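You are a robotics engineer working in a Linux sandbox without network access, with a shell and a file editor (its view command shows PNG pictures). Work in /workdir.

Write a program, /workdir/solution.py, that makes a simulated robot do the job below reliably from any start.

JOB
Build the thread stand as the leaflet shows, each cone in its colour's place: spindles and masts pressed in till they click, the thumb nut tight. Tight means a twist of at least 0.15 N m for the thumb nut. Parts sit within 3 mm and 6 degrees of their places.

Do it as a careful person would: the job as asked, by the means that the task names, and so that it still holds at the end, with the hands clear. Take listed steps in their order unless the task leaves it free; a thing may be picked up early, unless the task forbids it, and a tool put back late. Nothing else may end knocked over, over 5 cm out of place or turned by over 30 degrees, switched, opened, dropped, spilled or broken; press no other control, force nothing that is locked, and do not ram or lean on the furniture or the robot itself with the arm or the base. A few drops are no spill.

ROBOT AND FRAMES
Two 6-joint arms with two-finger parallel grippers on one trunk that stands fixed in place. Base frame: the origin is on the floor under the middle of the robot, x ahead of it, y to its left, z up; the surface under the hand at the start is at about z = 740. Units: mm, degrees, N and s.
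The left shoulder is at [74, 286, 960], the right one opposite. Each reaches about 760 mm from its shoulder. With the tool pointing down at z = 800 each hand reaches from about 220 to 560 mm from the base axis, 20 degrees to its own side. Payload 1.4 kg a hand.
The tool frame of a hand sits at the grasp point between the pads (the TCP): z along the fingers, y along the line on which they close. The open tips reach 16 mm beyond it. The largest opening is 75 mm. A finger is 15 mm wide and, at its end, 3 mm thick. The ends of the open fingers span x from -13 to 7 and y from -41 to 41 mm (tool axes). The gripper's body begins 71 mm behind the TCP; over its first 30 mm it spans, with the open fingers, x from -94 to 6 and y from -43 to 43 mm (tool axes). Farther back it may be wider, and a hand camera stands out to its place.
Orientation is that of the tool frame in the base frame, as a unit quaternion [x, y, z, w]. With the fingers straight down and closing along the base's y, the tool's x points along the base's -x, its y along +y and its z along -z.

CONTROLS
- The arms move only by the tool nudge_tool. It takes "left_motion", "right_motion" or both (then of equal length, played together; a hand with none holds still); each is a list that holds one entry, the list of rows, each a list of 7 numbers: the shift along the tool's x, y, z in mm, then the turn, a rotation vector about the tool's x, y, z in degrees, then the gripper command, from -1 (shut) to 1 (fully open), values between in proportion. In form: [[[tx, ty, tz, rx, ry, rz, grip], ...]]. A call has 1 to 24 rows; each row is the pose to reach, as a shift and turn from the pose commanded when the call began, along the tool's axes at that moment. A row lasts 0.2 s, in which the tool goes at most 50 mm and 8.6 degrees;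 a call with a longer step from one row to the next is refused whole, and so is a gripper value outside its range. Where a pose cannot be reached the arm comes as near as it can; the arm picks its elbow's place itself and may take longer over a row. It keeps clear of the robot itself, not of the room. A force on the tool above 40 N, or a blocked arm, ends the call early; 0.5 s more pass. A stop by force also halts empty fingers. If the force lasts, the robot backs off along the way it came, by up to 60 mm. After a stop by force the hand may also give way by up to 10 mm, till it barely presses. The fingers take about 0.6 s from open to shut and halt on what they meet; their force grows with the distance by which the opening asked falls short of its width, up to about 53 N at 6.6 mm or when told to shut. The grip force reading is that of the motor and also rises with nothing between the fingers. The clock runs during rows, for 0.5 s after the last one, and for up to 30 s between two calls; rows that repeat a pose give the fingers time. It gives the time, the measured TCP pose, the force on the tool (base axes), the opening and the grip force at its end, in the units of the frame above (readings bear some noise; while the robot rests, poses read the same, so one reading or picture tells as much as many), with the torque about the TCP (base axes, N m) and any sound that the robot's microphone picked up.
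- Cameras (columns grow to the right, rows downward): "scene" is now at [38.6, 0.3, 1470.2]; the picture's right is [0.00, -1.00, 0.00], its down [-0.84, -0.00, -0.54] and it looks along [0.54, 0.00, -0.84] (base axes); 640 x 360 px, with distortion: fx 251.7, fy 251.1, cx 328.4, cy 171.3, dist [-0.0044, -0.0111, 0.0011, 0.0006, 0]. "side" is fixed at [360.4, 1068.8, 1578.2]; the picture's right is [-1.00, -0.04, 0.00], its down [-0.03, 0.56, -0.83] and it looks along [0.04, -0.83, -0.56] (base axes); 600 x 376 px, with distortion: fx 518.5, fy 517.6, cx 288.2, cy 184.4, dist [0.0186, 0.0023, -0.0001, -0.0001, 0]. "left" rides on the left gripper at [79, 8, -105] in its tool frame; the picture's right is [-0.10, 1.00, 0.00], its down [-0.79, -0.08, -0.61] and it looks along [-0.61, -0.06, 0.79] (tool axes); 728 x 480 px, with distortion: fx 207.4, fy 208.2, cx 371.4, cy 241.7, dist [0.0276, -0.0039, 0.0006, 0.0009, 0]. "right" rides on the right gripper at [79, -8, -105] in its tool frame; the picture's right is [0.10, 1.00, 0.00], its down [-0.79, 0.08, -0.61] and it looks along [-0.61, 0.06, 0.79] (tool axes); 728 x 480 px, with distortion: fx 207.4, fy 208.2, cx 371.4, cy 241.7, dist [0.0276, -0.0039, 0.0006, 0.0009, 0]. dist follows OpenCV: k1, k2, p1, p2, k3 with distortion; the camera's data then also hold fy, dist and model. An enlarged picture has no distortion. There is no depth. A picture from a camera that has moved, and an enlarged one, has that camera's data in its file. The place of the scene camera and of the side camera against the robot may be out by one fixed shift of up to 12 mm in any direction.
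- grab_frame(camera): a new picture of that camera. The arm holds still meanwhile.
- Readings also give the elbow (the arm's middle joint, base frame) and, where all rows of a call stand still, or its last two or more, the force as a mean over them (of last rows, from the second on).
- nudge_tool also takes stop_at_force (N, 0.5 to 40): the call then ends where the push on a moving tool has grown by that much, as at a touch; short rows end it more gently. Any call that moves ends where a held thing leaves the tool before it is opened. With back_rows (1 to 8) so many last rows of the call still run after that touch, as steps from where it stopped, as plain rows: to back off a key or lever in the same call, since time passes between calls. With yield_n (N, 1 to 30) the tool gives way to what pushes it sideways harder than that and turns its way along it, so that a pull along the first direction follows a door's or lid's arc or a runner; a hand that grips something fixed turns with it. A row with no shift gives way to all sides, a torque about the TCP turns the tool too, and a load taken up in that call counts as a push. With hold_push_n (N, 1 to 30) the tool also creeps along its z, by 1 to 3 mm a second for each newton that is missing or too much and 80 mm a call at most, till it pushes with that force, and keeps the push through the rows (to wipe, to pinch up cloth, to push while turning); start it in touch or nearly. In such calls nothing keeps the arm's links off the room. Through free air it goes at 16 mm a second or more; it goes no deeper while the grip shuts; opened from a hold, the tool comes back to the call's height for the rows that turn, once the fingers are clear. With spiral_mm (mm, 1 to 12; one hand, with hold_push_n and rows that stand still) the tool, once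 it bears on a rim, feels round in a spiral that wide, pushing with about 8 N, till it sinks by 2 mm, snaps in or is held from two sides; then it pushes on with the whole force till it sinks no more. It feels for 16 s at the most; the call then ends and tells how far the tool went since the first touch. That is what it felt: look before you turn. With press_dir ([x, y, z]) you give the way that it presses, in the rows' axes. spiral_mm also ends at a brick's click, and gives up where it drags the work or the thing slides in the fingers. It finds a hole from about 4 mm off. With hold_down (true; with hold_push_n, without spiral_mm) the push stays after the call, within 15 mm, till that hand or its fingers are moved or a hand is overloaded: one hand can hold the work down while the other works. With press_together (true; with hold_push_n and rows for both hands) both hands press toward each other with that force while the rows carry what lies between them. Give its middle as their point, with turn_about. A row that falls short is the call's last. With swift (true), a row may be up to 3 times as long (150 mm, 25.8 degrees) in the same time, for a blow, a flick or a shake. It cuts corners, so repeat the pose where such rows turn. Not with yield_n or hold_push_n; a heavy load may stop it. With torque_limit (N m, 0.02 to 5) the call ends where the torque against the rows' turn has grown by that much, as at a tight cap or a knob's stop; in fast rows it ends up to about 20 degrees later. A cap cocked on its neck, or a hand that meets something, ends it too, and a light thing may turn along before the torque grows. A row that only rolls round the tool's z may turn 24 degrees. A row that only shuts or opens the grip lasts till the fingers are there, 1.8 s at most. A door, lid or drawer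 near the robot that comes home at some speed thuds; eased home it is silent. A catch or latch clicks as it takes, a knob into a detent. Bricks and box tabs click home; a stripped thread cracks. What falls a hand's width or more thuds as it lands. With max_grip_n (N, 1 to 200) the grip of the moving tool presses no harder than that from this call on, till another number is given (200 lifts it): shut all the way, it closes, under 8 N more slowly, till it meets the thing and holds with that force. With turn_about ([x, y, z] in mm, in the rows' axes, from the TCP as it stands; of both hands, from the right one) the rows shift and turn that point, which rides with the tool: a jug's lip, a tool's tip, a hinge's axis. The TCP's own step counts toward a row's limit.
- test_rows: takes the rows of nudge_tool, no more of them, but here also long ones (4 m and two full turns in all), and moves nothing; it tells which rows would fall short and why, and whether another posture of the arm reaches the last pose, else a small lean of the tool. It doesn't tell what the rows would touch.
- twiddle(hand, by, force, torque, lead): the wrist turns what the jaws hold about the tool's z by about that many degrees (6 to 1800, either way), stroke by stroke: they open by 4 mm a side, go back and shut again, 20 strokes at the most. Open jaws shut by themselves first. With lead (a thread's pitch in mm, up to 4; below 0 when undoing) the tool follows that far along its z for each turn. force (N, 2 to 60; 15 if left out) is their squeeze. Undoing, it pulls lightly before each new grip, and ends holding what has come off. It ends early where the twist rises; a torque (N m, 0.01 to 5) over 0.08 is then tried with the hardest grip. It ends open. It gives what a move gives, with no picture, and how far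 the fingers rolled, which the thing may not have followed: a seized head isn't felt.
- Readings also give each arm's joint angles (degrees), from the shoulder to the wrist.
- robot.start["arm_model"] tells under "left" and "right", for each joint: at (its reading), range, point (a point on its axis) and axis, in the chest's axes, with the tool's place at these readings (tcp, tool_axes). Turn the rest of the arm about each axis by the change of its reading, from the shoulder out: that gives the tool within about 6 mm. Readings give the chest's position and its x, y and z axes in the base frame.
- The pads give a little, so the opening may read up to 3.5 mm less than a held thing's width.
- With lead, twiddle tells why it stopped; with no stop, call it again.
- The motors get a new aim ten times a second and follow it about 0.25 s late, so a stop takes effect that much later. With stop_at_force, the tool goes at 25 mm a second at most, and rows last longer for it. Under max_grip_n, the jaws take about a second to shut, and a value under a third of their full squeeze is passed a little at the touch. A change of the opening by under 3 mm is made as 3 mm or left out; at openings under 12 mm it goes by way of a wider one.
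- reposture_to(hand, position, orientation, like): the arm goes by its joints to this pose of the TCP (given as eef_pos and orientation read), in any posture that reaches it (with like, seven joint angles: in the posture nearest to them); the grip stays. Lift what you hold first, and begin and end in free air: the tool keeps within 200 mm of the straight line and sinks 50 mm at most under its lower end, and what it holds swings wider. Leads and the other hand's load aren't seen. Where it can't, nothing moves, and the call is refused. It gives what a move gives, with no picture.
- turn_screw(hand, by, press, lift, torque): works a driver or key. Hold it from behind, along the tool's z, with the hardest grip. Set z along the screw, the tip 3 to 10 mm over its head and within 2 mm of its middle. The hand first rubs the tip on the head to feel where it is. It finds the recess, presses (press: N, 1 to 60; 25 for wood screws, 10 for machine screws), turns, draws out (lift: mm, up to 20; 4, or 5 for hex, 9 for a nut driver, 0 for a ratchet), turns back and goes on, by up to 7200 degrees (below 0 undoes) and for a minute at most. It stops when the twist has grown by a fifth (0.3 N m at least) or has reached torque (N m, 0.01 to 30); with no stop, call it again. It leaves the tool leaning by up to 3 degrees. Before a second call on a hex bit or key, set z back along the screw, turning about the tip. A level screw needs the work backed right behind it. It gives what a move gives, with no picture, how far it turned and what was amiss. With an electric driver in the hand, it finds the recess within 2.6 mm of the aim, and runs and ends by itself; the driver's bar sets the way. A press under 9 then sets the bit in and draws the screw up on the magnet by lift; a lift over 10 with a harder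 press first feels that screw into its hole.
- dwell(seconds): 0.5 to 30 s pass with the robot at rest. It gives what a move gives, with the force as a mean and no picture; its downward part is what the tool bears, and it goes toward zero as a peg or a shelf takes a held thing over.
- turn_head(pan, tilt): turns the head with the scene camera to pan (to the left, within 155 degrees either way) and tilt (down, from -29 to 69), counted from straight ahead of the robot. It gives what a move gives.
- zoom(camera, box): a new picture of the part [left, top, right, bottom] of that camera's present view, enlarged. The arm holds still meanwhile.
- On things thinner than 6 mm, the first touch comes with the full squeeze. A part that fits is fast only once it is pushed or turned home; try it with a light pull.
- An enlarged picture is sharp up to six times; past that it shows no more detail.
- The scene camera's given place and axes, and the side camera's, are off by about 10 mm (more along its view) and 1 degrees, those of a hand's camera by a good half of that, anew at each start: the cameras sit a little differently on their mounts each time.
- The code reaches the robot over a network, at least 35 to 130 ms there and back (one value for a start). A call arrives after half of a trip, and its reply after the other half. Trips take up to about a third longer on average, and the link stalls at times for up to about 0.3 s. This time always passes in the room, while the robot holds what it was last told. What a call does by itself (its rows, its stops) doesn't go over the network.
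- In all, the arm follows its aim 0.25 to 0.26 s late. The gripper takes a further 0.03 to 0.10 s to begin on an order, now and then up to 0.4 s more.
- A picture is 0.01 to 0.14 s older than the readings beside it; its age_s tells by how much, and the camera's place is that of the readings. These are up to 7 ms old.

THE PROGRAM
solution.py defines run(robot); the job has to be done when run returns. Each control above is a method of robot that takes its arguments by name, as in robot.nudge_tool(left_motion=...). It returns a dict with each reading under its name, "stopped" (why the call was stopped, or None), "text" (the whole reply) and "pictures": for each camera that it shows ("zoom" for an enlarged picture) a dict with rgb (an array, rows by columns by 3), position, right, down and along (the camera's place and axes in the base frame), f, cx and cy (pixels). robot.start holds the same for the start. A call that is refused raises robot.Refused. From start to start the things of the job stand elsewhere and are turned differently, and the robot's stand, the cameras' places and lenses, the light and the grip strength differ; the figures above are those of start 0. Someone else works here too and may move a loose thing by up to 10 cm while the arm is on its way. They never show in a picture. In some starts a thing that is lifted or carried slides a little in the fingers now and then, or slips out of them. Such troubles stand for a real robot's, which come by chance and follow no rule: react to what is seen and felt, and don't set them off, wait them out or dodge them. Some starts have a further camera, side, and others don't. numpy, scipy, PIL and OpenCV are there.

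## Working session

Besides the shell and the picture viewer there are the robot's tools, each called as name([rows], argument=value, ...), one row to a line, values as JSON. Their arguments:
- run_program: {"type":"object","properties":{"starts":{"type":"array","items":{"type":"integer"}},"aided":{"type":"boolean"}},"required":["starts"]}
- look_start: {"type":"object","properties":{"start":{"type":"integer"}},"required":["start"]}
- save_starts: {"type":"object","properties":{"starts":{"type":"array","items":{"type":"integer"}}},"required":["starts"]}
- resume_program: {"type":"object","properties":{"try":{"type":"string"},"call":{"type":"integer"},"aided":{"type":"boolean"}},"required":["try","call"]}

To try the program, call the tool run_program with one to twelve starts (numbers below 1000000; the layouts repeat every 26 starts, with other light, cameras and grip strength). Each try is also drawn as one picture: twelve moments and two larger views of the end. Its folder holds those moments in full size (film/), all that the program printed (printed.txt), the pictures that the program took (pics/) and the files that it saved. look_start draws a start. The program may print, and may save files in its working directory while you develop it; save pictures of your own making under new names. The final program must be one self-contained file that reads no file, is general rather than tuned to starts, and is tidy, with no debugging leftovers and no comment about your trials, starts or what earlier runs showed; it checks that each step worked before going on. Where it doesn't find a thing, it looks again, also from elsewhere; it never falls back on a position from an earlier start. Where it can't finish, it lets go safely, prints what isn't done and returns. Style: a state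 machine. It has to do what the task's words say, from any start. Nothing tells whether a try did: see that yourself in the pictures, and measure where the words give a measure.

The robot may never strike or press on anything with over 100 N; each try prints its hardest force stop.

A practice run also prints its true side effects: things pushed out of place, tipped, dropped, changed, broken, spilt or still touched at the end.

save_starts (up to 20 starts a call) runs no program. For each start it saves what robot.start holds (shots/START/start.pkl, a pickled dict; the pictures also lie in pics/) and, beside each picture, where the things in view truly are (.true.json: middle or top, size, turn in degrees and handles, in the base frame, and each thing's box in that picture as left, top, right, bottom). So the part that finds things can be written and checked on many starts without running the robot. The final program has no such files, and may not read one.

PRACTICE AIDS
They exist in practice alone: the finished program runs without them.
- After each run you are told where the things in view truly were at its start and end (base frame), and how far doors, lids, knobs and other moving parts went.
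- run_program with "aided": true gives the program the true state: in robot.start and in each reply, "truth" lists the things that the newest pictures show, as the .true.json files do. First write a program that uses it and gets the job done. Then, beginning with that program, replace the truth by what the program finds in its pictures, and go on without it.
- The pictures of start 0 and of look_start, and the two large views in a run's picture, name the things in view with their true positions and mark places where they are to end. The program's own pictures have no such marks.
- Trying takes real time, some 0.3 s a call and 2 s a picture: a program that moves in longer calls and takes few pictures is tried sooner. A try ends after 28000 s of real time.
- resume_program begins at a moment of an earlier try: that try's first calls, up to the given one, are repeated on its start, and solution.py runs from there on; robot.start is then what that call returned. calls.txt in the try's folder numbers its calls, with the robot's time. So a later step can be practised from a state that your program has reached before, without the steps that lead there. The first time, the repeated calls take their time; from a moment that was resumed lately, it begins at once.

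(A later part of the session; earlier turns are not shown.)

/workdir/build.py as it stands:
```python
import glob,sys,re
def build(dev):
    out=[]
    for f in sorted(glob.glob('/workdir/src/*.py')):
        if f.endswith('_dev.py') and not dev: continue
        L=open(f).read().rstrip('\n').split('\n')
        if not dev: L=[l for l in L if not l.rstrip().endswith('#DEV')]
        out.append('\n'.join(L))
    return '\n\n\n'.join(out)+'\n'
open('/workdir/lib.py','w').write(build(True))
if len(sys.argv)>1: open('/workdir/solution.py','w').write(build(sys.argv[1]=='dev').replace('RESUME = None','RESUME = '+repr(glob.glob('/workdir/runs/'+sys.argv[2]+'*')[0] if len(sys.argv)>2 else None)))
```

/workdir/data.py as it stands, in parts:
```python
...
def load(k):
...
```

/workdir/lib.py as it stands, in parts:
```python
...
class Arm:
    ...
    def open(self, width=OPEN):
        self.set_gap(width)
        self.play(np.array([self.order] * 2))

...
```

run_program(starts=[236,237,238,239,240,241,242,243,244,245,246,247], aided=false)

```text
start 236: the program ran to its end; ended at 1438 s after 807 calls; force stops 0; side effects: none; picture: runs/040_start236/film.png
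truly, at the start (base frame, mm): cone dish middle [445.0, 172.0, 754.0], turned 157.0 degrees; cone holder middle [602.0, 256.0, 771.0], turned -58.0 degrees; navy thread cone middle [678.0, 447.0, 801.0], turned -165.0 degrees; cone dish middle [688.0, 282.0, 754.0], turned 2.0 degrees; cone holder middle [484.0, 398.0, 771.0], turned -4.0 degrees; pink thread cone middle [425.0, 546.0, 792.0], turned -156.0 degrees; cone dish middle [390.0, 288.0, 754.0], turned -86.0 degrees; cone holder middle [430.0, -8.0, 771.0], turned 71.0 degrees; yellow thread cone middle [549.0, 513.0, 792.0], turned 150.0 degrees; thread guide middle [646.0, -294.0, 757.0], turned 122.0 degrees; spacer collar middle [430.0, -315.0, 761.0], turned -90.0 degrees; spindle middle [430.0, -140.0, 802.0], turned -90.0 degrees; spindle middle [430.0, -195.0, 802.0], turned -90.0 degrees; spindle middle [430.0, -250.0, 802.0], turned -90.0 degrees; black mast middle [505.0, -150.0, 818.0], turned -90.0 degrees; silver mast middle [505.0, -225.0, 826.0], turned -90.0 degrees
truly, at the end (base frame, mm): cone dish middle [550.0, 136.0, 774.0], turned 125.0 degrees; cone holder middle [550.0, 50.0, 795.0], turned -79.0 degrees; navy thread cone middle [549.0, 134.0, 825.0], turned 168.0 degrees; cone dish middle [550.0, 50.0, 774.0], turned -7.0 degrees; cone holder middle [550.0, -35.0, 795.0], turned -47.0 degrees; pink thread cone middle [549.0, 50.0, 825.0], turned 142.0 degrees; cone dish middle [549.0, -35.0, 774.0], turned -128.0 degrees; cone holder middle [549.0, 135.0, 795.0], turned 111.0 degrees; yellow thread cone middle [550.0, -36.0, 825.0], turned 119.0 degrees; thread guide middle [585.0, 51.0, 1002.0], turned -92.0 degrees; spacer collar middle [617.0, 50.0, 1014.0], turned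 -24.0 degrees; spindle middle [550.0, 50.0, 805.0], turned -61.0 degrees; spindle middle [550.0, 135.0, 805.0], turned -49.0 degrees; spindle middle [550.0, -35.0, 805.0], turned -70.0 degrees; black mast middle [617.0, 50.0, 838.0], turned -89.0 degrees; silver mast middle [617.0, 50.0, 956.0], turned -90.0 degrees
Trying again, because the dish is not where it was last seen.
The thread stand is built, and its nut is tight at 0.35 N m.

start 237: the program ran to its end; ended at 1267 s after 670 calls; force stops 0; side effects: none; picture: runs/040_start237/film.png
truly, at the start (base frame, mm): cone dish middle [354.0, 20.0, 754.0], turned 109.0 degrees; cone holder middle [416.0, 286.0, 771.0], turned 162.0 degrees; navy thread cone middle [495.0, 152.0, 801.0], turned 154.0 degrees; cone dish middle [414.0, 379.0, 745.0], turned 28.0 degrees; cone holder middle [702.0, 190.0, 762.0], turned 65.0 degrees; pink thread cone middle [529.0, 353.0, 792.0], turned -25.0 degrees; cone dish middle [651.0, 291.0, 753.0], turned -86.0 degrees; cone holder middle [380.0, 105.0, 771.0], turned -90.0 degrees; yellow thread cone middle [627.0, 81.0, 801.0], turned 29.0 degrees; thread guide middle [549.0, -355.0, 757.0], turned -84.0 degrees; spacer collar middle [380.0, -465.0, 761.0], turned -90.0 degrees; spindle middle [380.0, -290.0, 802.0], turned -90.0 degrees; spindle middle [380.0, -345.0, 802.0], turned -90.0 degrees; spindle middle [380.0, -400.0, 802.0], turned -90.0 degrees; black mast middle [455.0, -300.0, 818.0], turned -90.0 degrees; silver mast middle [455.0, -375.0, 826.0], turned -90.0 degrees
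truly, at the end (base frame, mm): cone dish middle [499.0, -100.0, 774.0], turned 79.0 degrees; cone holder middle [500.0, -185.0, 795.0], turned 109.0 degrees; navy thread cone middle [499.0, -14.0, 825.0], turned 134.0 degrees; cone dish middle [500.0, -185.0, 774.0], turned 18.0 degrees; cone holder middle [499.0, -15.0, 795.0], turned 54.0 degrees; pink thread cone middle [501.0, -99.0, 825.0], turned -73.0 degrees; cone dish middle [499.0, -15.0, 774.0], turned -105.0 degrees; cone holder middle [500.0, -100.0, 795.0], turned -113.0 degrees; yellow thread cone middle [500.0, -186.0, 825.0], turned -12.0 degrees; thread guide middle [535.0, -99.0, 1002.0], turned -92.0 degrees; spacer collar middle [566.0, -101.0, 1014.0], turned -53.0 degrees; spindle middle [500.0, -100.0, 805.0], turned -70.0 degrees; spindle middle [499.0, -185.0, 805.0], turned -70.0 degrees; spindle middle [500.0, -15.0, 805.0], turned -49.0 degrees; black mast middle [567.0, -100.0, 838.0], turned -89.0 degrees; silver mast middle [567.0, -100.0, 956.0], turned -90.0 degrees
Trying again, because the dish does not go into its place.
The thread stand is built, and its nut is tight at 0.51 N m.

start 238: the program ran to its end; ended at 1473 s after 773 calls; force stops 0; side effects: none; picture: runs/040_start238/film.png
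truly, at the start (base frame, mm): cone dish middle [499.0, 381.0, 752.0], turned -151.0 degrees; cone holder middle [379.0, 362.0, 771.0], turned -172.0 degrees; navy thread cone middle [791.0, 197.0, 792.0], turned 143.0 degrees; cone dish middle [529.0, 169.0, 754.0], turned -26.0 degrees; cone holder middle [442.0, 242.0, 771.0], turned -10.0 degrees; pink thread cone middle [632.0, 174.0, 801.0], turned -99.0 degrees; cone dish middle [372.0, 35.0, 754.0], turned -23.0 degrees; cone holder middle [449.0, 149.0, 771.0], turned 127.0 degrees; yellow thread cone middle [722.0, 366.0, 762.0], turned 98.0 degrees; thread guide middle [577.0, -311.0, 757.0], turned 54.0 degrees; spacer collar middle [380.0, -415.0, 761.0], turned -90.0 degrees; spindle middle [380.0, -240.0, 802.0], turned -90.0 degrees; spindle middle [380.0, -295.0, 802.0], turned -90.0 degrees; spindle middle [380.0, -350.0, 802.0], turned -90.0 degrees; black mast middle [455.0, -250.0, 818.0], turned -90.0 degrees; silver mast middle [455.0, -325.0, 826.0], turned -90.0 degrees
truly, at the end (base frame, mm): cone dish middle [498.0, -135.0, 774.0], turned 151.0 degrees; cone holder middle [499.0, -136.0, 795.0], turned 158.0 degrees; navy thread cone middle [498.0, 35.0, 825.0], turned 123.0 degrees; cone dish middle [499.0, 36.0, 774.0], turned -55.0 degrees; cone holder middle [499.0, 35.0, 795.0], turned -57.0 degrees; pink thread cone middle [499.0, -49.0, 825.0], turned -127.0 degrees; cone dish middle [499.0, -51.0, 774.0], turned -55.0 degrees; cone holder middle [499.0, -50.0, 795.0], turned 124.0 degrees; yellow thread cone middle [498.0, -135.0, 825.0], turned 93.0 degrees; thread guide middle [534.0, -49.0, 1002.0], turned -93.0 degrees; spacer collar middle [567.0, -51.0, 1014.0],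 turned -46.0 degrees; spindle middle [499.0, -50.0, 805.0], turned -58.0 degrees; spindle middle [499.0, 35.0, 805.0], turned -62.0 degrees; spindle middle [499.0, -135.0, 805.0], turned -69.0 degrees; black mast middle [566.0, -50.0, 838.0], turned -90.0 degrees; silver mast middle [566.0, -50.0, 956.0], turned -91.0 degrees
Trying again, because the navy cone does not go into its place.
Trying again, because the navy cone does not go into its place.
Trying again, because the navy cone does not go into its place.
The thread stand is built, and its nut is tight at 0.46 N m.

start 239: the program ran to its end; ended at 1186 s after 630 calls; force stops 0; side effects: none; picture: runs/040_start239/film.png
truly, at the start (base frame, mm): cone dish middle [368.0, 380.0, 745.0], turned 106.0 degrees; cone holder middle [422.0, 260.0, 771.0], turned -176.0 degrees; navy thread cone middle [500.0, 98.0, 801.0], turned 73.0 degrees; cone dish middle [684.0, 293.0, 745.0], turned -74.0 degrees; cone holder middle [418.0, -110.0, 771.0], turned -61.0 degrees; pink thread cone middle [350.0, 256.0, 801.0], turned -76.0 degrees; cone dish middle [386.0, -11.0, 754.0], turned 28.0 degrees; cone holder middle [575.0, 158.0, 771.0], turned 23.0 degrees; yellow thread cone middle [578.0, 309.0, 801.0], turned 84.0 degrees; thread guide middle [598.0, -388.0, 757.0], turned -94.0 degrees; spacer collar middle [380.0, -465.0, 761.0], turned -90.0 degrees; spindle middle [380.0, -290.0, 802.0], turned -90.0 degrees; spindle middle [380.0, -345.0, 802.0], turned -90.0 degrees; spindle middle [380.0, -400.0, 802.0], turned -90.0 degrees; black mast middle [455.0, -300.0, 818.0], turned -90.0 degrees; silver mast middle [455.0, -375.0, 826.0], turned -90.0 degrees
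truly, at the end (base frame, mm): cone dish middle [500.0, -184.0, 774.0], turned 115.0 degrees; cone holder middle [500.0, -186.0, 795.0], turned 153.0 degrees; navy thread cone middle [499.0, -14.0, 825.0], turned 62.0 degrees; cone dish middle [500.0, -14.0, 774.0], turned -145.0 degrees; cone holder middle [500.0, -15.0, 795.0], turned -34.0 degrees; pink thread cone middle [499.0, -101.0, 825.0], turned -138.0 degrees; cone dish middle [499.0, -101.0, 774.0], turned 5.0 degrees; cone holder middle [500.0, -99.0, 795.0], turned 0.0 degrees; yellow thread cone middle [500.0, -183.0, 825.0], turned 62.0 degrees; thread guide middle [535.0, -99.0, 1002.0], turned -93.0 degrees; spacer collar middle [567.0, -101.0, 1014.0], turned -23.0 degrees; spindle middle [500.0, -15.0, 805.0], turned -59.0 degrees; spindle middle [500.0, -185.0, 805.0], turned -69.0 degrees; spindle middle [500.0, -100.0, 805.0], turned -53.0 degrees; black mast middle [567.0, -100.0, 838.0], turned -89.0 degrees; silver mast middle [567.0, -100.0, 956.0], turned -91.0 degrees
The thread stand is built, and its nut is tight at 0.35 N m.

start 240: the program ran to its end; ended at 1458 s after 775 calls; force stops 0; side effects: none; picture: runs/040_start240/film.png
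truly, at the start (base frame, mm): cone dish middle [506.0, 312.0, 754.0], turned 116.0 degrees; cone holder middle [369.0, 213.0, 771.0], turned 125.0 degrees; navy thread cone middle [702.0, 433.0, 762.0], turned -44.0 degrees; cone dish middle [521.0, 217.0, 754.0], turned 151.0 degrees; cone holder middle [515.0, 422.0, 762.0], turned 90.0 degrees; pink thread cone middle [596.0, 130.0, 801.0], turned 178.0 degrees; cone dish middle [445.0, 129.0, 754.0], turned -173.0 degrees; cone holder middle [356.0, 433.0, 762.0], turned 81.0 degrees; yellow thread cone middle [769.0, 249.0, 792.0], turned 21.0 degrees; thread guide middle [578.0, -340.0, 757.0], turned -90.0 degrees; spacer collar middle [380.0, -415.0, 761.0], turned -90.0 degrees; spindle middle [380.0, -240.0, 802.0], turned -90.0 degrees; spindle middle [380.0, -295.0, 802.0], turned -90.0 degrees; spindle middle [380.0, -350.0, 802.0], turned -90.0 degrees; black mast middle [455.0, -250.0, 818.0], turned -90.0 degrees; silver mast middle [455.0, -325.0, 826.0], turned -90.0 degrees
truly, at the end (base frame, mm): cone dish middle [500.0, -136.0, 774.0], turned 104.0 degrees; cone holder middle [500.0, 35.0, 795.0], turned 80.0 degrees; navy thread cone middle [499.0, 34.0, 825.0], turned -100.0 degrees; cone dish middle [500.0, 35.0, 774.0], turned 128.0 degrees; cone holder middle [499.0, -51.0, 795.0], turned 11.0 degrees; pink thread cone middle [500.0, -51.0, 825.0], turned 166.0 degrees; cone dish middle [500.0, -50.0, 774.0], turned 155.0 degrees; cone holder middle [499.0, -135.0, 795.0], turned -19.0 degrees; yellow thread cone middle [499.0, -135.0, 825.0], turned 8.0 degrees; thread guide middle [535.0, -49.0, 1002.0], turned -92.0 degrees; spindle middle [500.0, -50.0, 805.0], turned -58.0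 degrees; spindle middle [500.0, 35.0, 805.0], turned -61.0 degrees; spindle middle [500.0, -135.0, 805.0], turned -85.0 degrees; black mast middle [567.0, -50.0, 838.0], turned -89.0 degrees; silver mast middle [567.0, -50.0, 956.0], turned -90.0 degrees; thumb nut middle [567.0, -50.0, 1025.0], turned 150.0 degrees
Trying again, because the navy cone does not go into its place.
Trying again, because the navy cone does not go into its place.
The thread stand is built, and its nut is tight at 0.33 N m.

start 241: the program ran to its end; ended at 1456 s after 787 calls; force stops 0; side effects: none; picture: runs/040_start241/film.png
truly, at the start (base frame, mm): cone dish middle [689.0, 355.0, 754.0], turned 95.0 degrees; cone holder middle [548.0, 177.0, 771.0], turned 27.0 degrees; navy thread cone middle [640.0, 206.0, 801.0], turned -59.0 degrees; cone dish middle [475.0, 279.0, 754.0], turned 162.0 degrees; cone holder middle [388.0, -7.0, 771.0], turned 89.0 degrees; pink thread cone middle [603.0, 505.0, 762.0], turned -176.0 degrees; cone dish middle [456.0, 71.0, 754.0], turned -154.0 degrees; cone holder middle [577.0, 356.0, 771.0], turned 121.0 degrees; yellow thread cone middle [475.0, 500.0, 792.0], turned -125.0 degrees; thread guide middle [695.0, -331.0, 757.0], turned -163.0 degrees; spacer collar middle [430.0, -365.0, 761.0], turned -90.0 degrees; spindle middle [430.0, -190.0, 802.0], turned -90.0 degrees; spindle middle [430.0, -245.0, 802.0], turned -90.0 degrees; spindle middle [430.0, -300.0, 802.0], turned -90.0 degrees; black mast middle [505.0, -200.0, 818.0], turned -90.0 degrees; silver mast middle [505.0, -275.0, 826.0], turned -90.0 degrees
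truly, at the end (base frame, mm): cone dish middle [534.0, 58.0, 774.0], turned 55.0 degrees; cone holder middle [531.0, -26.0, 795.0], turned 25.0 degrees; navy thread cone middle [532.0, 59.0, 825.0], turned -69.0 degrees; cone dish middle [528.0, -111.0, 774.0], turned 150.0 degrees; cone holder middle [534.0, 58.0, 795.0], turned 111.0 degrees; pink thread cone middle [532.0, -26.0, 825.0], turned 32.0 degrees; cone dish middle [530.0, -27.0, 774.0], turned -156.0 degrees; cone holder middle [528.0, -111.0, 795.0], turned 87.0 degrees; yellow thread cone middle [527.0, -112.0, 825.0], turned -166.0 degrees; thread guide middle [566.0, -27.0, 1002.0], turned -93.0 degrees; spacer collar middle [598.0, -29.0, 1014.0], turned -56.0 degrees; spindle middle [531.0, -26.0, 805.0], turned -73.0 degrees; spindle middle [534.0, 58.0, 805.0], turned -51.0 degrees; spindle middle [528.0, -111.0, 805.0], turned -72.0 degrees; black mast middle [598.0, -29.0, 838.0], turned -92.0 degrees; silver mast middle [598.0, -29.0, 956.0], turned -92.0 degrees
The thread stand is built, and its nut is tight at 0.30 N m.

start 242: the program ran to its end; ended at 1282 s after 681 calls; force stops 0; side effects: none; picture: runs/040_start242/film.png
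truly, at the start (base frame, mm): cone dish middle [458.0, 261.0, 754.0], turned -123.0 degrees; cone holder middle [563.0, 400.0, 762.0], turned 144.0 degrees; navy thread cone middle [564.0, 317.0, 801.0], turned 115.0 degrees; cone dish middle [385.0, 434.0, 745.0], turned 1.0 degrees; cone holder middle [500.0, 417.0, 762.0], turned -103.0 degrees; pink thread cone middle [361.0, 282.0, 801.0], turned 26.0 degrees; cone dish middle [391.0, 40.0, 754.0], turned 84.0 degrees; cone holder middle [330.0, 361.0, 771.0], turned 130.0 degrees; yellow thread cone middle [466.0, 154.0, 801.0], turned -97.0 degrees; thread guide middle [561.0, -422.0, 757.0], turned -168.0 degrees; spacer collar middle [380.0, -415.0, 761.0], turned -90.0 degrees; spindle middle [380.0, -240.0, 802.0], turned -90.0 degrees; spindle middle [380.0, -295.0, 802.0], turned -90.0 degrees; spindle middle [380.0, -350.0, 802.0], turned -90.0 degrees; black mast middle [455.0, -250.0, 818.0], turned -90.0 degrees; silver mast middle [455.0, -325.0, 826.0], turned -90.0 degrees
truly, at the end (base frame, mm): cone dish middle [499.0, -134.0, 774.0], turned 135.0 degrees; cone holder middle [499.0, -50.0, 795.0], turned 87.0 degrees; navy thread cone middle [498.0, 34.0, 825.0], turned 84.0 degrees; cone dish middle [499.0, 36.0, 774.0], turned -39.0 degrees; cone holder middle [499.0, 35.0, 795.0], turned -169.0 degrees; pink thread cone middle [501.0, -50.0, 825.0], turned -15.0 degrees; cone dish middle [498.0, -50.0, 774.0], turned 54.0 degrees; cone holder middle [499.0, -135.0, 795.0], turned 135.0 degrees; yellow thread cone middle [499.0, -135.0, 825.0], turned -128.0 degrees; thread guide middle [534.0, -49.0, 1002.0], turned -92.0 degrees; spacer collar middle [567.0, -51.0, 1014.0], turned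 -74.0 degrees; spindle middle [499.0, -50.0, 805.0], turned -70.0 degrees; spindle middle [499.0, 35.0, 805.0], turned -59.0 degrees; spindle middle [499.0, -135.0, 805.0], turned -69.0 degrees; black mast middle [566.0, -50.0, 838.0], turned -89.0 degrees; silver mast middle [566.0, -50.0, 956.0], turned -90.0 degrees
Trying again, because the black mast does not go into its place.
The thread stand is built, and its nut is tight at 0.65 N m.

start 243: the program ran to its end; ended at 1299 s after 673 calls; force stops 0; side effects: none; picture: runs/040_start243/film.png
truly, at the start (base frame, mm): cone dish middle [625.0, 140.0, 754.0], turned 140.0 degrees; cone holder middle [393.0, 369.0, 771.0], turned -175.0 degrees; navy thread cone middle [737.0, 393.0, 792.0], turned 72.0 degrees; cone dish middle [511.0, 221.0, 754.0], turned 100.0 degrees; cone holder middle [528.0, 145.0, 771.0], turned -86.0 degrees; pink thread cone middle [342.0, 60.0, 801.0], turned 58.0 degrees; cone dish middle [386.0, -58.0, 754.0], turned 9.0 degrees; cone holder middle [434.0, 250.0, 771.0], turned -114.0 degrees; yellow thread cone middle [727.0, 239.0, 762.0], turned 100.0 degrees; thread guide middle [553.0, -301.0, 757.0], turned 93.0 degrees; spacer collar middle [380.0, -415.0, 761.0], turned -90.0 degrees; spindle middle [380.0, -240.0, 802.0], turned -90.0 degrees; spindle middle [380.0, -295.0, 802.0], turned -90.0 degrees; spindle middle [380.0, -350.0, 802.0], turned -90.0 degrees; black mast middle [455.0, -250.0, 818.0], turned -90.0 degrees; silver mast middle [455.0, -325.0, 826.0], turned -90.0 degrees
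truly, at the end (base frame, mm): cone dish middle [499.0, -50.0, 774.0], turned 150.0 degrees; cone holder middle [500.0, -135.0, 795.0], turned 136.0 degrees; navy thread cone middle [499.0, 35.0, 825.0], turned 31.0 degrees; cone dish middle [499.0, 35.0, 774.0], turned 71.0 degrees; cone holder middle [499.0, -50.0, 795.0], turned -122.0 degrees; pink thread cone middle [500.0, -50.0, 825.0], turned 29.0 degrees; cone dish middle [499.0, -135.0, 774.0], turned -11.0 degrees; cone holder middle [499.0, 35.0, 795.0], turned -147.0 degrees; yellow thread cone middle [499.0, -134.0, 825.0], turned 10.0 degrees; thread guide middle [535.0, -50.0, 1002.0], turned -91.0 degrees; spacer collar middle [567.0, -51.0, 1014.0], turned -75.0 degrees; spindle middle [500.0, -50.0, 805.0], turned -62.0 degrees; spindle middle [500.0, 35.0, 805.0], turned -50.0 degrees; spindle middle [499.0, -135.0, 805.0], turned -69.0 degrees; black mast middle [567.0, -50.0, 838.0], turned -89.0 degrees; silver mast middle [567.0, -50.0, 956.0], turned -89.0 degrees
Trying again, because the cone lies otherwise than planned for.
The thread stand is built, and its nut is tight at 0.41 N m.

start 244: the program ran to its end; ended at 1434 s after 788 calls; force stops 0; side effects: none; picture: runs/040_start244/film.png
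truly, at the start (base frame, mm): cone dish middle [414.0, 148.0, 754.0], turned 64.0 degrees; cone holder middle [455.0, 234.0, 771.0], turned -155.0 degrees; navy thread cone middle [521.0, 403.0, 792.0], turned 110.0 degrees; cone dish middle [418.0, 389.0, 751.0], turned -157.0 degrees; cone holder middle [755.0, 266.0, 762.0], turned 68.0 degrees; pink thread cone middle [592.0, 137.0, 801.0], turned 72.0 degrees; cone dish middle [704.0, 436.0, 745.0], turned -174.0 degrees; cone holder middle [416.0, 64.0, 771.0], turned -27.0 degrees; yellow thread cone middle [630.0, 280.0, 801.0], turned -112.0 degrees; thread guide middle [683.0, -384.0, 759.0], turned 118.0 degrees; spacer collar middle [430.0, -415.0, 761.0], turned -90.0 degrees; spindle middle [430.0, -240.0, 802.0], turned -90.0 degrees; spindle middle [430.0, -295.0, 802.0], turned -90.0 degrees; spindle middle [430.0, -350.0, 802.0], turned -90.0 degrees; black mast middle [505.0, -250.0, 818.0], turned -90.0 degrees; silver mast middle [505.0, -325.0, 826.0], turned -90.0 degrees
truly, at the end (base frame, mm): cone dish middle [530.0, -50.0, 774.0], turned 25.0 degrees; cone holder middle [528.0, 35.0, 795.0], turned -169.0 degrees; navy thread cone middle [527.0, 37.0, 825.0], turned 70.0 degrees; cone dish middle [529.0, -135.0, 774.0], turned 146.0 degrees; cone holder middle [530.0, -135.0, 795.0], turned 35.0 degrees; pink thread cone middle [530.0, -49.0, 825.0], turned 51.0 degrees; cone dish middle [528.0, 35.0, 774.0], turned 146.0 degrees; cone holder middle [530.0, -50.0, 795.0], turned -57.0 degrees; yellow thread cone middle [530.0, -134.0, 825.0], turned -143.0 degrees; thread guide middle [564.0, -49.0, 1002.0], turned -91.0 degrees; spacer collar middle [596.0, -50.0, 1014.0],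 turned -51.0 degrees; spindle middle [529.0, -50.0, 805.0], turned -80.0 degrees; spindle middle [528.0, 35.0, 805.0], turned -60.0 degrees; spindle middle [530.0, -135.0, 805.0], turned -56.0 degrees; black mast middle [596.0, -49.0, 838.0], turned -89.0 degrees; silver mast middle [596.0, -49.0, 956.0], turned -90.0 degrees
The thread stand is built, and its nut is tight at 0.37 N m.

start 245: the program ran to its end; ended at 1556 s after 846 calls; force stops 0; side effects: none; picture: runs/040_start245/film.png
truly, at the start (base frame, mm): cone dish middle [451.0, 60.0, 754.0], turned 6.0 degrees; cone holder middle [419.0, 137.0, 771.0], turned -112.0 degrees; navy thread cone middle [468.0, 446.0, 762.0], turned -168.0 degrees; cone dish middle [525.0, 274.0, 754.0], turned 89.0 degrees; cone holder middle [428.0, 274.0, 771.0], turned 105.0 degrees; pink thread cone middle [594.0, 356.0, 801.0], turned 89.0 degrees; cone dish middle [744.0, 217.0, 745.0], turned 80.0 degrees; cone holder middle [410.0, -26.0, 771.0], turned -108.0 degrees; yellow thread cone middle [676.0, 340.0, 801.0], turned -89.0 degrees; thread guide middle [606.0, -299.0, 757.0], turned 109.0 degrees; spacer collar middle [430.0, -415.0, 761.0], turned -90.0 degrees; spindle middle [430.0, -240.0, 802.0], turned -90.0 degrees; spindle middle [430.0, -295.0, 802.0], turned -90.0 degrees; spindle middle [430.0, -350.0, 802.0], turned -90.0 degrees; black mast middle [505.0, -250.0, 818.0], turned -90.0 degrees; silver mast middle [505.0, -325.0, 826.0], turned -90.0 degrees
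truly, at the end (base frame, mm): cone dish middle [549.0, -49.0, 774.0], turned -14.0 degrees; cone holder middle [549.0, -50.0, 795.0], turned -146.0 degrees; navy thread cone middle [548.0, 35.0, 825.0], turned 2.0 degrees; cone dish middle [550.0, 34.0, 774.0], turned 80.0 degrees; cone holder middle [549.0, -135.0, 795.0], turned 68.0 degrees; pink thread cone middle [547.0, -50.0, 825.0], turned 34.0 degrees; cone dish middle [549.0, -135.0, 774.0], turned 69.0 degrees; cone holder middle [549.0, 35.0, 795.0], turned -103.0 degrees; yellow thread cone middle [549.0, -134.0, 825.0], turned -56.0 degrees; thread guide middle [585.0, -49.0, 1002.0], turned -92.0 degrees; spindle middle [550.0, -50.0, 805.0], turned -79.0 degrees; spindle middle [550.0, 35.0, 805.0], turned -62.0 degrees; spindle middle [550.0, -135.0, 805.0], turned -60.0 degrees; black mast middle [617.0, -50.0, 838.0], turned -90.0 degrees; silver mast middle [617.0, -50.0, 956.0], turned -91.0 degrees; thumb nut middle [617.0, -50.0, 1025.0], turned -20.0 degrees
The thread stand is built, and its nut is tight at 0.30 N m.

start 246: the program ran to its end; ended at 1211 s after 578 calls; force stops 0; side effects: none; picture: runs/040_start246/film.png
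truly, at the start (base frame, mm): cone dish middle [600.0, 352.0, 754.0], turned 178.0 degrees; cone holder middle [392.0, 253.0, 771.0], turned -55.0 degrees; navy thread cone middle [488.0, 245.0, 801.0], turned 69.0 degrees; cone dish middle [349.0, -20.0, 754.0], turned -108.0 degrees; cone holder middle [341.0, 184.0, 771.0], turned -12.0 degrees; pink thread cone middle [586.0, 196.0, 801.0], turned 81.0 degrees; cone dish middle [432.0, 133.0, 754.0], turned 46.0 degrees; cone holder middle [681.0, 117.0, 754.0], turned 80.0 degrees; yellow thread cone middle [758.0, 214.0, 792.0], turned -106.0 degrees; thread guide middle [410.0, -506.0, 753.0], turned -167.0 degrees; spacer collar middle [380.0, -415.0, 761.0], turned -90.0 degrees; spindle middle [380.0, -240.0, 802.0], turned -90.0 degrees; spindle middle [380.0, -295.0, 802.0], turned -90.0 degrees; spindle middle [380.0, -350.0, 802.0], turned -90.0 degrees; black mast middle [455.0, -250.0, 818.0], turned -90.0 degrees; silver mast middle [455.0, -325.0, 826.0], turned -90.0 degrees
truly, at the end (base frame, mm): cone dish middle [501.0, -49.0, 774.0], turned 147.0 degrees; cone holder middle [501.0, 36.0, 795.0], turned -79.0 degrees; navy thread cone middle [488.0, 245.0, 801.0], turned 69.0 degrees; cone dish middle [500.0, -134.0, 774.0], turned -139.0 degrees; cone holder middle [500.0, -49.0, 795.0], turned -50.0 degrees; pink thread cone middle [586.0, 196.0, 801.0], turned 81.0 degrees; cone dish middle [502.0, 36.0, 774.0], turned 36.0 degrees; cone holder middle [411.0, -88.0, 763.0], turned 39.0 degrees; yellow thread cone middle [758.0, 214.0, 792.0], turned -106.0 degrees; thread guide middle [410.0, -507.0, 753.0], turned -168.0 degrees; spacer collar middle [380.0, -415.0, 761.0], turned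 -90.0 degrees; spindle middle [501.0, -49.0, 805.0], turned -70.0 degrees; spindle middle [500.0, -134.0, 805.0], turned -83.0 degrees; spindle middle [501.0, 36.0, 805.0], turned -44.0 degrees; black mast middle [455.0, -250.0, 818.0], turned -90.0 degrees; silver mast middle [455.0, -325.0, 826.0], turned -90.0 degrees
Trying again, because the holder does not go into its place.
Trying again, because the holder does not go into its place.
Trying again, because the holder does not go into its place.
Trying again, because the holder does not go into its place.
Trying again, because the holder does not go into its place.
Trying again, because the holder does not go into its place.
Trying again, because the holder does not go into its place.
Trying again, because the holder does not go into its place.
Trying again, because the holder does not go into its place.
Trying again, because the holder does not go into its place.
Trying again, because the holder does not go into its place.
Trying again, because the holder does not go into its place.
Trying again, because the holder does not go into its place.
Stopped because the holder does not go into its place.
Not fitted: holder, pink cone, navy cone, yellow cone, black mast, silver mast, guide, collar, nut. The nut is not tight.

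start 247: the program ran to its end; ended at 1293 s after 740 calls; force stops 0; side effects: none; picture: runs/040_start247/film.png
truly, at the start (base frame, mm): cone dish middle [343.0, 327.0, 753.0], turned -29.0 degrees; cone holder middle [609.0, 154.0, 771.0], turned 169.0 degrees; navy thread cone middle [459.0, 370.0, 792.0], turned 88.0 degrees; cone dish middle [778.0, 240.0, 745.0], turned -158.0 degrees; cone holder middle [398.0, 171.0, 771.0], turned 45.0 degrees; pink thread cone middle [392.0, -26.0, 801.0], turned -49.0 degrees; cone dish middle [480.0, 94.0, 754.0], turned -90.0 degrees; cone holder middle [332.0, 182.0, 771.0], turned -35.0 degrees; yellow thread cone middle [530.0, 207.0, 801.0], turned 179.0 degrees; thread guide middle [508.0, -490.0, 757.0], turned 36.0 degrees; spacer collar middle [380.0, -465.0, 761.0], turned -90.0 degrees; spindle middle [380.0, -290.0, 802.0], turned -90.0 degrees; spindle middle [380.0, -345.0, 802.0], turned -90.0 degrees; spindle middle [380.0, -400.0, 802.0], turned -90.0 degrees; black mast middle [455.0, -300.0, 818.0], turned -90.0 degrees; silver mast middle [455.0, -375.0, 826.0], turned -90.0 degrees
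truly, at the end (base frame, mm): cone dish middle [501.0, -15.0, 774.0], turned -150.0 degrees; cone holder middle [499.0, -185.0, 795.0], turned 114.0 degrees; navy thread cone middle [499.0, -15.0, 825.0], turned 47.0 degrees; cone dish middle [500.0, -185.0, 774.0], turned -178.0 degrees; cone holder middle [499.0, -100.0, 795.0], turned 5.0 degrees; pink thread cone middle [499.0, -100.0, 825.0], turned -49.0 degrees; cone dish middle [500.0, -99.0, 774.0], turned -81.0 degrees; cone holder middle [499.0, -15.0, 795.0], turned -73.0 degrees; yellow thread cone middle [499.0, -186.0, 825.0], turned 140.0 degrees; thread guide middle [535.0, -99.0, 1002.0], turned -92.0 degrees; spacer collar middle [567.0, -101.0, 1014.0], turned -62.0 degrees; spindle middle [500.0, -185.0, 805.0], turned -90.0 degrees; spindle middle [500.0, -15.0, 805.0], turned -43.0 degrees; spindle middle [500.0, -100.0, 805.0], turned -52.0 degrees; black mast middle [567.0, -100.0, 838.0], turned -90.0 degrees; silver mast middle [567.0, -100.0, 956.0], turned -90.0 degrees
Trying again, because the dish is not where it was last seen.
The thread stand is built, and its nut is tight at 0.59 N m.
```

```bash
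cd /workdir && cat replay.py && grep -n "holder" src/25_parts.py src/57_survey.py src/58_search.py src/30_vision.py | cut -c1-190
```

```text
import json,glob,pickle,os,sys
from lib import *
import lib
from mont import mont
DEV['draw']=False
lib.say=lambda *a:None
def loadpic(f):
    d=json.load(open(f.replace('.png','.json')));d['rgb']=cv2.imread(f)[:,:,::-1].copy();return d
class Run:
    def __init__(s,p):
        s.dir=glob.glob(f'/workdir/runs/{p}')[0] if glob.glob(f'/workdir/runs/{p}') else glob.glob(f'/workdir/runs/{p}*')[0]
        s.log=pickle.load(open(s.dir+'/log.pkl','rb'))
        P=sorted(glob.glob(s.dir+'/pics/*.png'),key=lambda f:int(f.split('/')[-1].split('_')[0]))
        P=[f for f in P if not f.split('/')[-1].startswith('000')]
        calls=[k+1 for k,l in enumerate(s.log) if l[0] in('zoom','grab_frame')]
        s.pics=dict(zip(calls,P));s.ok=len(calls)==len(P)
        s.cks=sorted((int(os.path.basename(f).split('_')[0]),os.path.basename(f).split('_',1)[1][:-4],f) for f in glob.glob(s.dir+'/ck/*.pkl'))
    def job(s,call,name=None):
        return dev_load(next(f for c,n,f in s.cks if c==call and name in(None,n)))[0]
    def view(s,call,job):
        cam=s.log[call-1][1]['camera'];w=job.world
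        return View(loadpic(s.pics[call]),w.head.eye if cam=='scene' else next(a.eye for a in w.arms if a.name==cam))
def draw(view,bodies,scenery=(),sc=1,flip=True):
    im=cv2.resize(view.rgb[:,:,::-1],None,fx=sc,fy=sc,interpolation=cv2.INTER_CUBIC)
    for b in bodies:
        t=Trace(view,b,[*bodies,*scenery],5/sc)
        for uv,s in zip(t.uv,t.support()):
            u,v=np.rint((uv+.5)*sc-.5).astype(int);im[v,u]=(0,255,0) if s>.4 else (0,0,255)
    return im[::-1,::-1].copy() if flip else im
def checks(r):
    """(job, view) for each look after a release"""
    for (c0,n0,_),(c,n,f) in zip(r.cks,r.cks[1:]):
        if n0=='check' and c in r.pics:
            j=dev_load(f)[0];yield c,j,r.view(c,j)
class Tape:
    """plays back a run's replies"""
    class Refused(Exception): pass
    def __init__(s,r,k): s.r,s.k=r,k
    def __getattr__(s,control):
        def f(**a):
            c,args,rep,_=s.r.log[s.k];s.k+=1
            if c!=control: raise KeyboardInterrupt
            rep=dict(rep)
            if s.k in s.r.pics: rep['pictures']={'zoom' if c=='zoom' else args['camera']:loadpic(s.r.pics[s.k])}
            return rep
        return f
def freeze(b): return Body(b.kind,b.pose.copy(),shape=b.shape)
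def sights(r,state='insert'):
    out=[];orig=lib.measure
    def hook(world,views,part,doubts):
        ok=orig(world,views,part,doubts);V=[]
        for v in views:
            v2=copy.copy(v);v2.eye=freeze(v.eye);V.append((v2,[freeze(b) for b in world.scenery(v.eye) if b is not part]))
        out.append((part.kind,V,part.pose.copy(),DEV['robot'].k));return ok
    lib.measure=hook
    for c,n,f in r.cks:
        if n==state:
            DEV['robot']=Tape(r,c);j=dev_load(f)[0]
            try: getattr(j,state)()
            except (Setback,KeyboardInterrupt) as e: pass
    lib.measure=orig
    return out
def first_view(r):
    """world (bare) and mosaic of the first survey"""
    c,n,f=r.cks[0];j=dev_load(f)[0];w=j.world
    k=next(i for i,l in enumerate(r.log) if l[0]=='zoom')
    k0=next(i for i,l in enumerate(r.log) if l[0]=='grab_frame')
    pic=loadpic(r.pics[k0+1]);tape=Tape(r,k);w.link.robot=tape;w.link.reading=r.log[k0-1][2]
    for a in w.arms: a.update()
    fitted=w.head.eye.pose;w.head.eye.pose=camera_pose(pic)
    v=w.head.mosaic(OVERVIEW);w.head.eye.pose=fitted
    return w,v
src/25_parts.py:13:    [('holder', (0, y, 24)) for y in ROW],
src/25_parts.py:47:def holder_shape():
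src/25_parts.py:122:    'holder': holder_shape(),
src/57_survey.py:20:         'spindle': ['grey'], 'dish': ['green'], 'holder': ['white'], 'navy cone': ['navy'], 'pink cone': ['pink'],
src/58_search.py:4:SEARCH_ORDER = ('navy cone', 'pink cone', 'yellow cone', 'holder', 'dish', 'guide', 'collar', 'nut',
```

View /workdir/runs/040_start246/film.png

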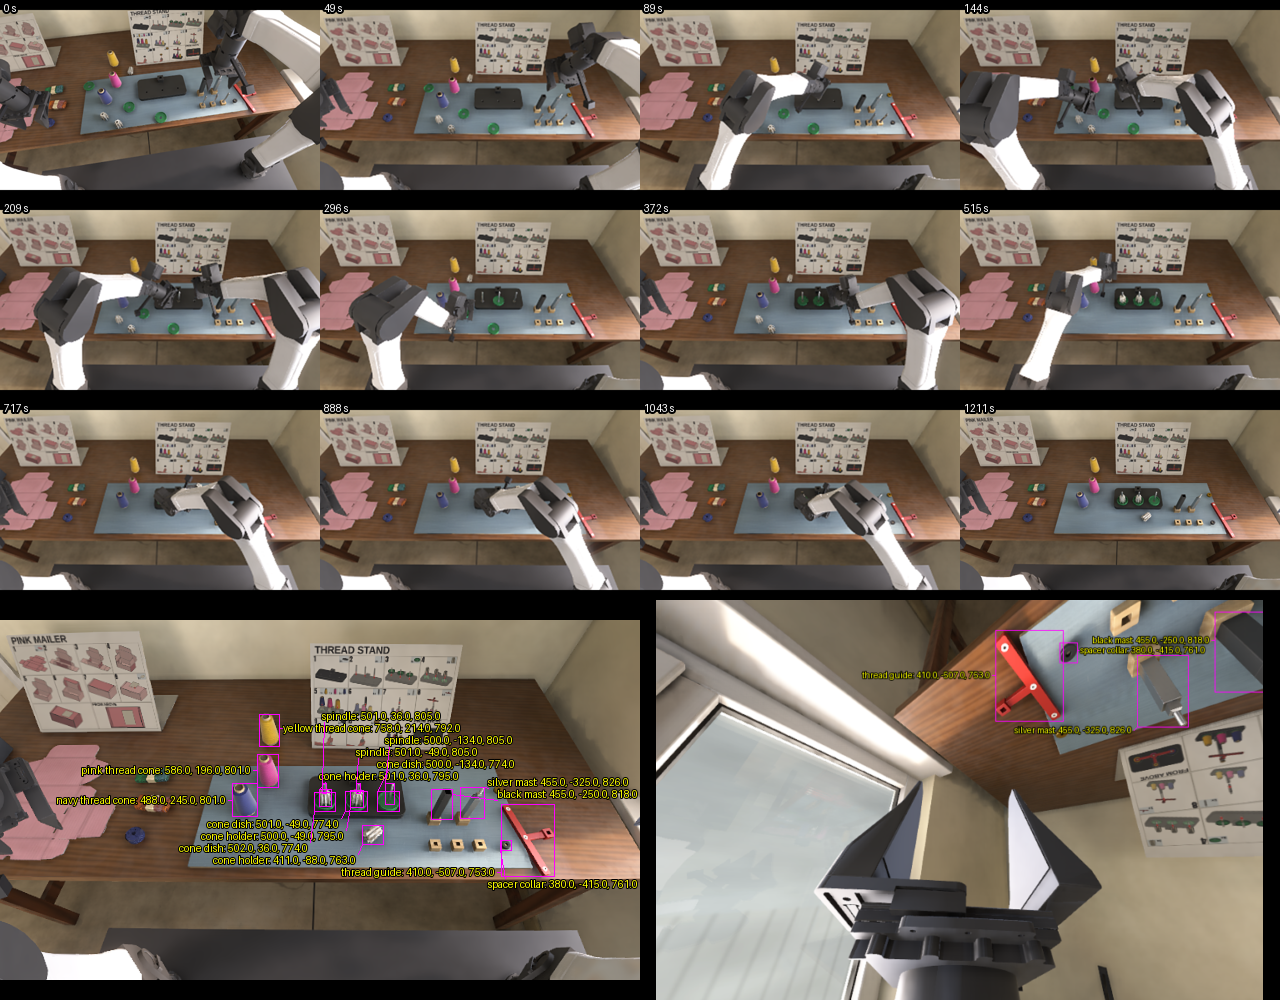

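```bash
cd /workdir && python3 - <<'E'
import glob,json,os,cv2,numpy as np
run='runs/040_start246'
calls=[l.split() for l in open(run+'/calls.txt') if l[0].isdigit()]
pc=[(int(c[0]),float(c[1])) for c in calls if c[3] in('zoom','grab_frame')]
P=sorted([f for f in glob.glob(run+'/pics/*.png') if not os.path.basename(f).startswith('000')],key=lambda f:int(os.path.basename(f).split('_')[0]))
print(len(pc),len(P))
sel=[]
for (c,t),f in zip(pc,P):
    j=json.load(open(f.replace('.png','.json')))
    if t>500 and j['position'][2]<1350: sel.append((c,t,f))
print(len(sel),[(c,int(t)) for c,t,f in sel])
T=[]
for c,t,f in sel[:12]:
    im=cv2.resize(cv2.imread(f)[::-1,::-1],(420,277)).copy(); cv2.putText(im,f'{c} {t:.0f}s',(5,22),0,0.7,(0,0,255),2); T.append(im)
cv2.imwrite('tmp/m.png',np.vstack([np.hstack(T[k:k+4]) for k in range(0,12,4)]))
E
sed -n 40,62p src/25_parts.py
```

```text
132 132
38 [(263, 512), (270, 523), (274, 532), (280, 541), (306, 568), (311, 576), (315, 587), (329, 623), (332, 630), (333, 630), (352, 677), (354, 680), (368, 715), (370, 717), (384, 752), (387, 760), (388, 760), (403, 800), (405, 803), (420, 840), (422, 843), (437, 880), (439, 882), (453, 918), (455, 920), (471, 959), (473, 961), (491, 1002), (493, 1005), (510, 1049), (512, 1051), (529, 1091), (531, 1094), (547, 1133), (550, 1140), (551, 1140), (569, 1192), (575, 1200)]

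def dish_shape():
    shape = Shape().drum(0, 27.1, 1.9, 29.1, top=False, full=False).drum(1.9, 29.1, 11, 29.1, full=False)
    shape.wall(2, 11, 27, 29).rim(circle(27), 11, hole=True).bore(7.5, 0, 4)
    return shape.solid(np.vstack([level(circle(27, count=16), z) for z in (0, 4)]))


def holder_shape():
    shape = Shape().drum(0, 7.9, 45, 7.9, False, False).bore(4.5, 0, 45)
    profile = np.array([[17.2, 0], [13.7, 41], [10.85, 45]])
    for k in range(8):
        out, side = heading(45 * k), heading(45 * k + 90)
        ridge = np.outer(profile[:, 0], out) + np.outer(profile[:, 1], EZ)
        for way in (-side, side):
            shape.edge(out * 8 + way * 1.2, ridge[0] + way * 1.2, way)
            shape.edge(ridge[0] + way * 1.2, ridge[1] + way * 1.2, way, out)
            shape.edge(ridge[1] + way * 1.2, ridge[2] + way * 1.2, way, unit(out + EZ))
        if k < 4:
            shape.solid(np.vstack([r + way * 1.2 for r in (ridge, ridge * (-1, -1, 1)) for way in (-side, side)]))
    return shape


def cone_shape():
```

View /workdir/tmp/m.png

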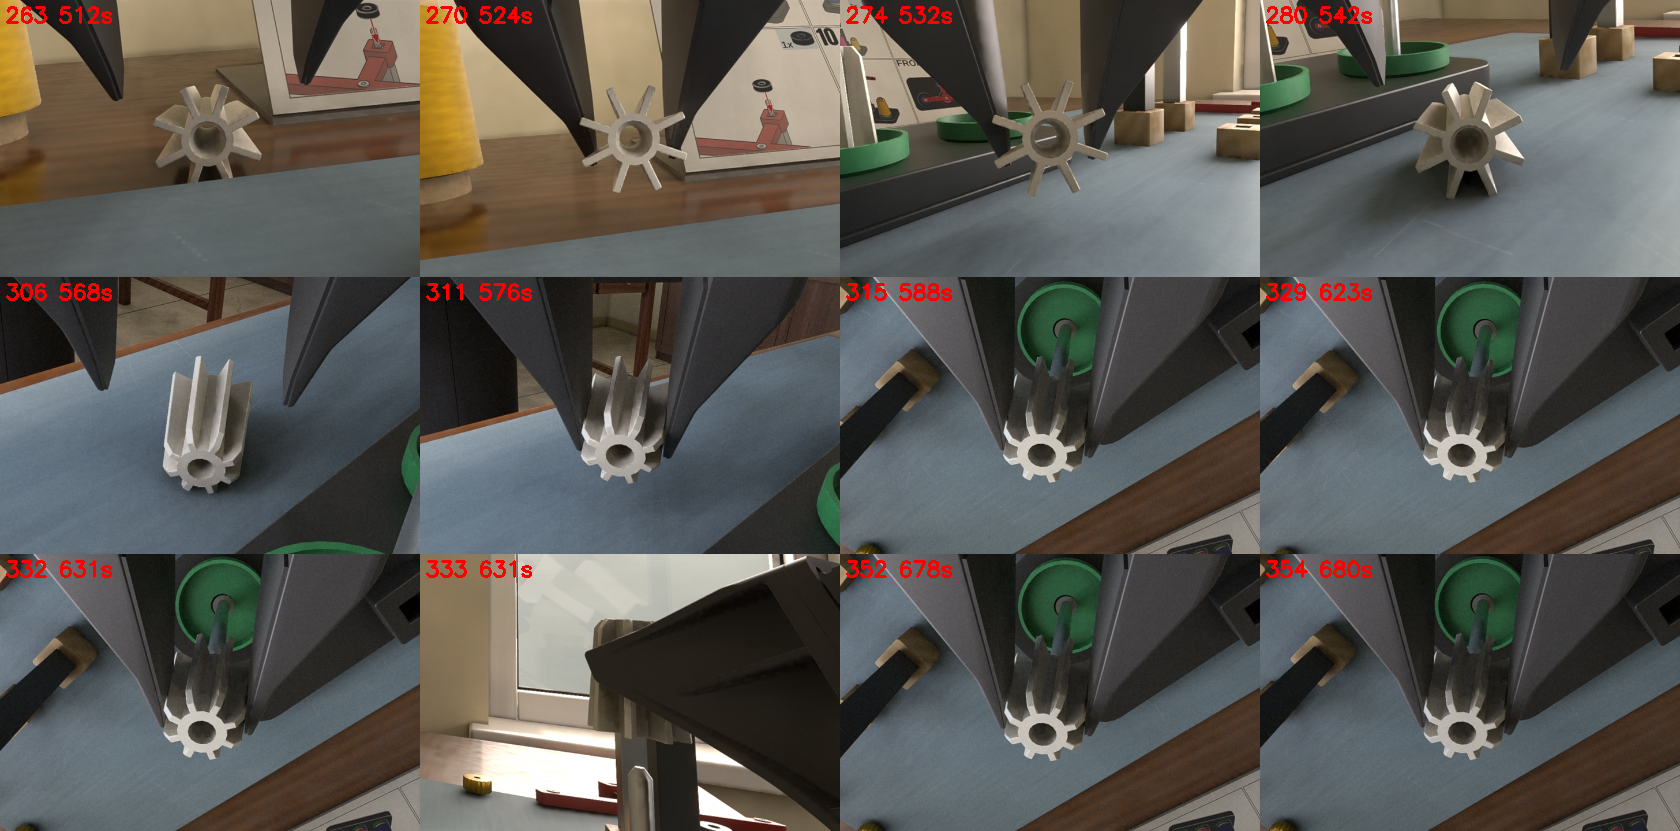

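```bash
cd /workdir && python3 build.py dev && grep -n "^RESUME\|^CAPSIZE\|^STOP" solution.py; cat dg.sh seg.sh
```

```text
2762:RESUME = None
2763:CAPSIZE = False
2764:STOP = 0
#!/bin/bash
# digest: dg.sh RUN [extra regex]
for r in $(ls -d runs/$1*); do echo "=== $r"; grep -E "STATE (search|make_room|give_up|draw_base)|TROUBLE|END|Traceback${2:+|$2}" $r/say.txt | cut -c1-${W:-170}; done
#!/bin/bash
awk -F'[][]' -v a=$2 -v b=$3 '{n=$2+0; if (n>=a && n<=b) print}' runs/$1/say.txt | grep -v -E "TEXT [a-z_]* stops so far: .$|${X:-\] fit|spot|gone|glance}" | cut -c1-${W:-180}
```

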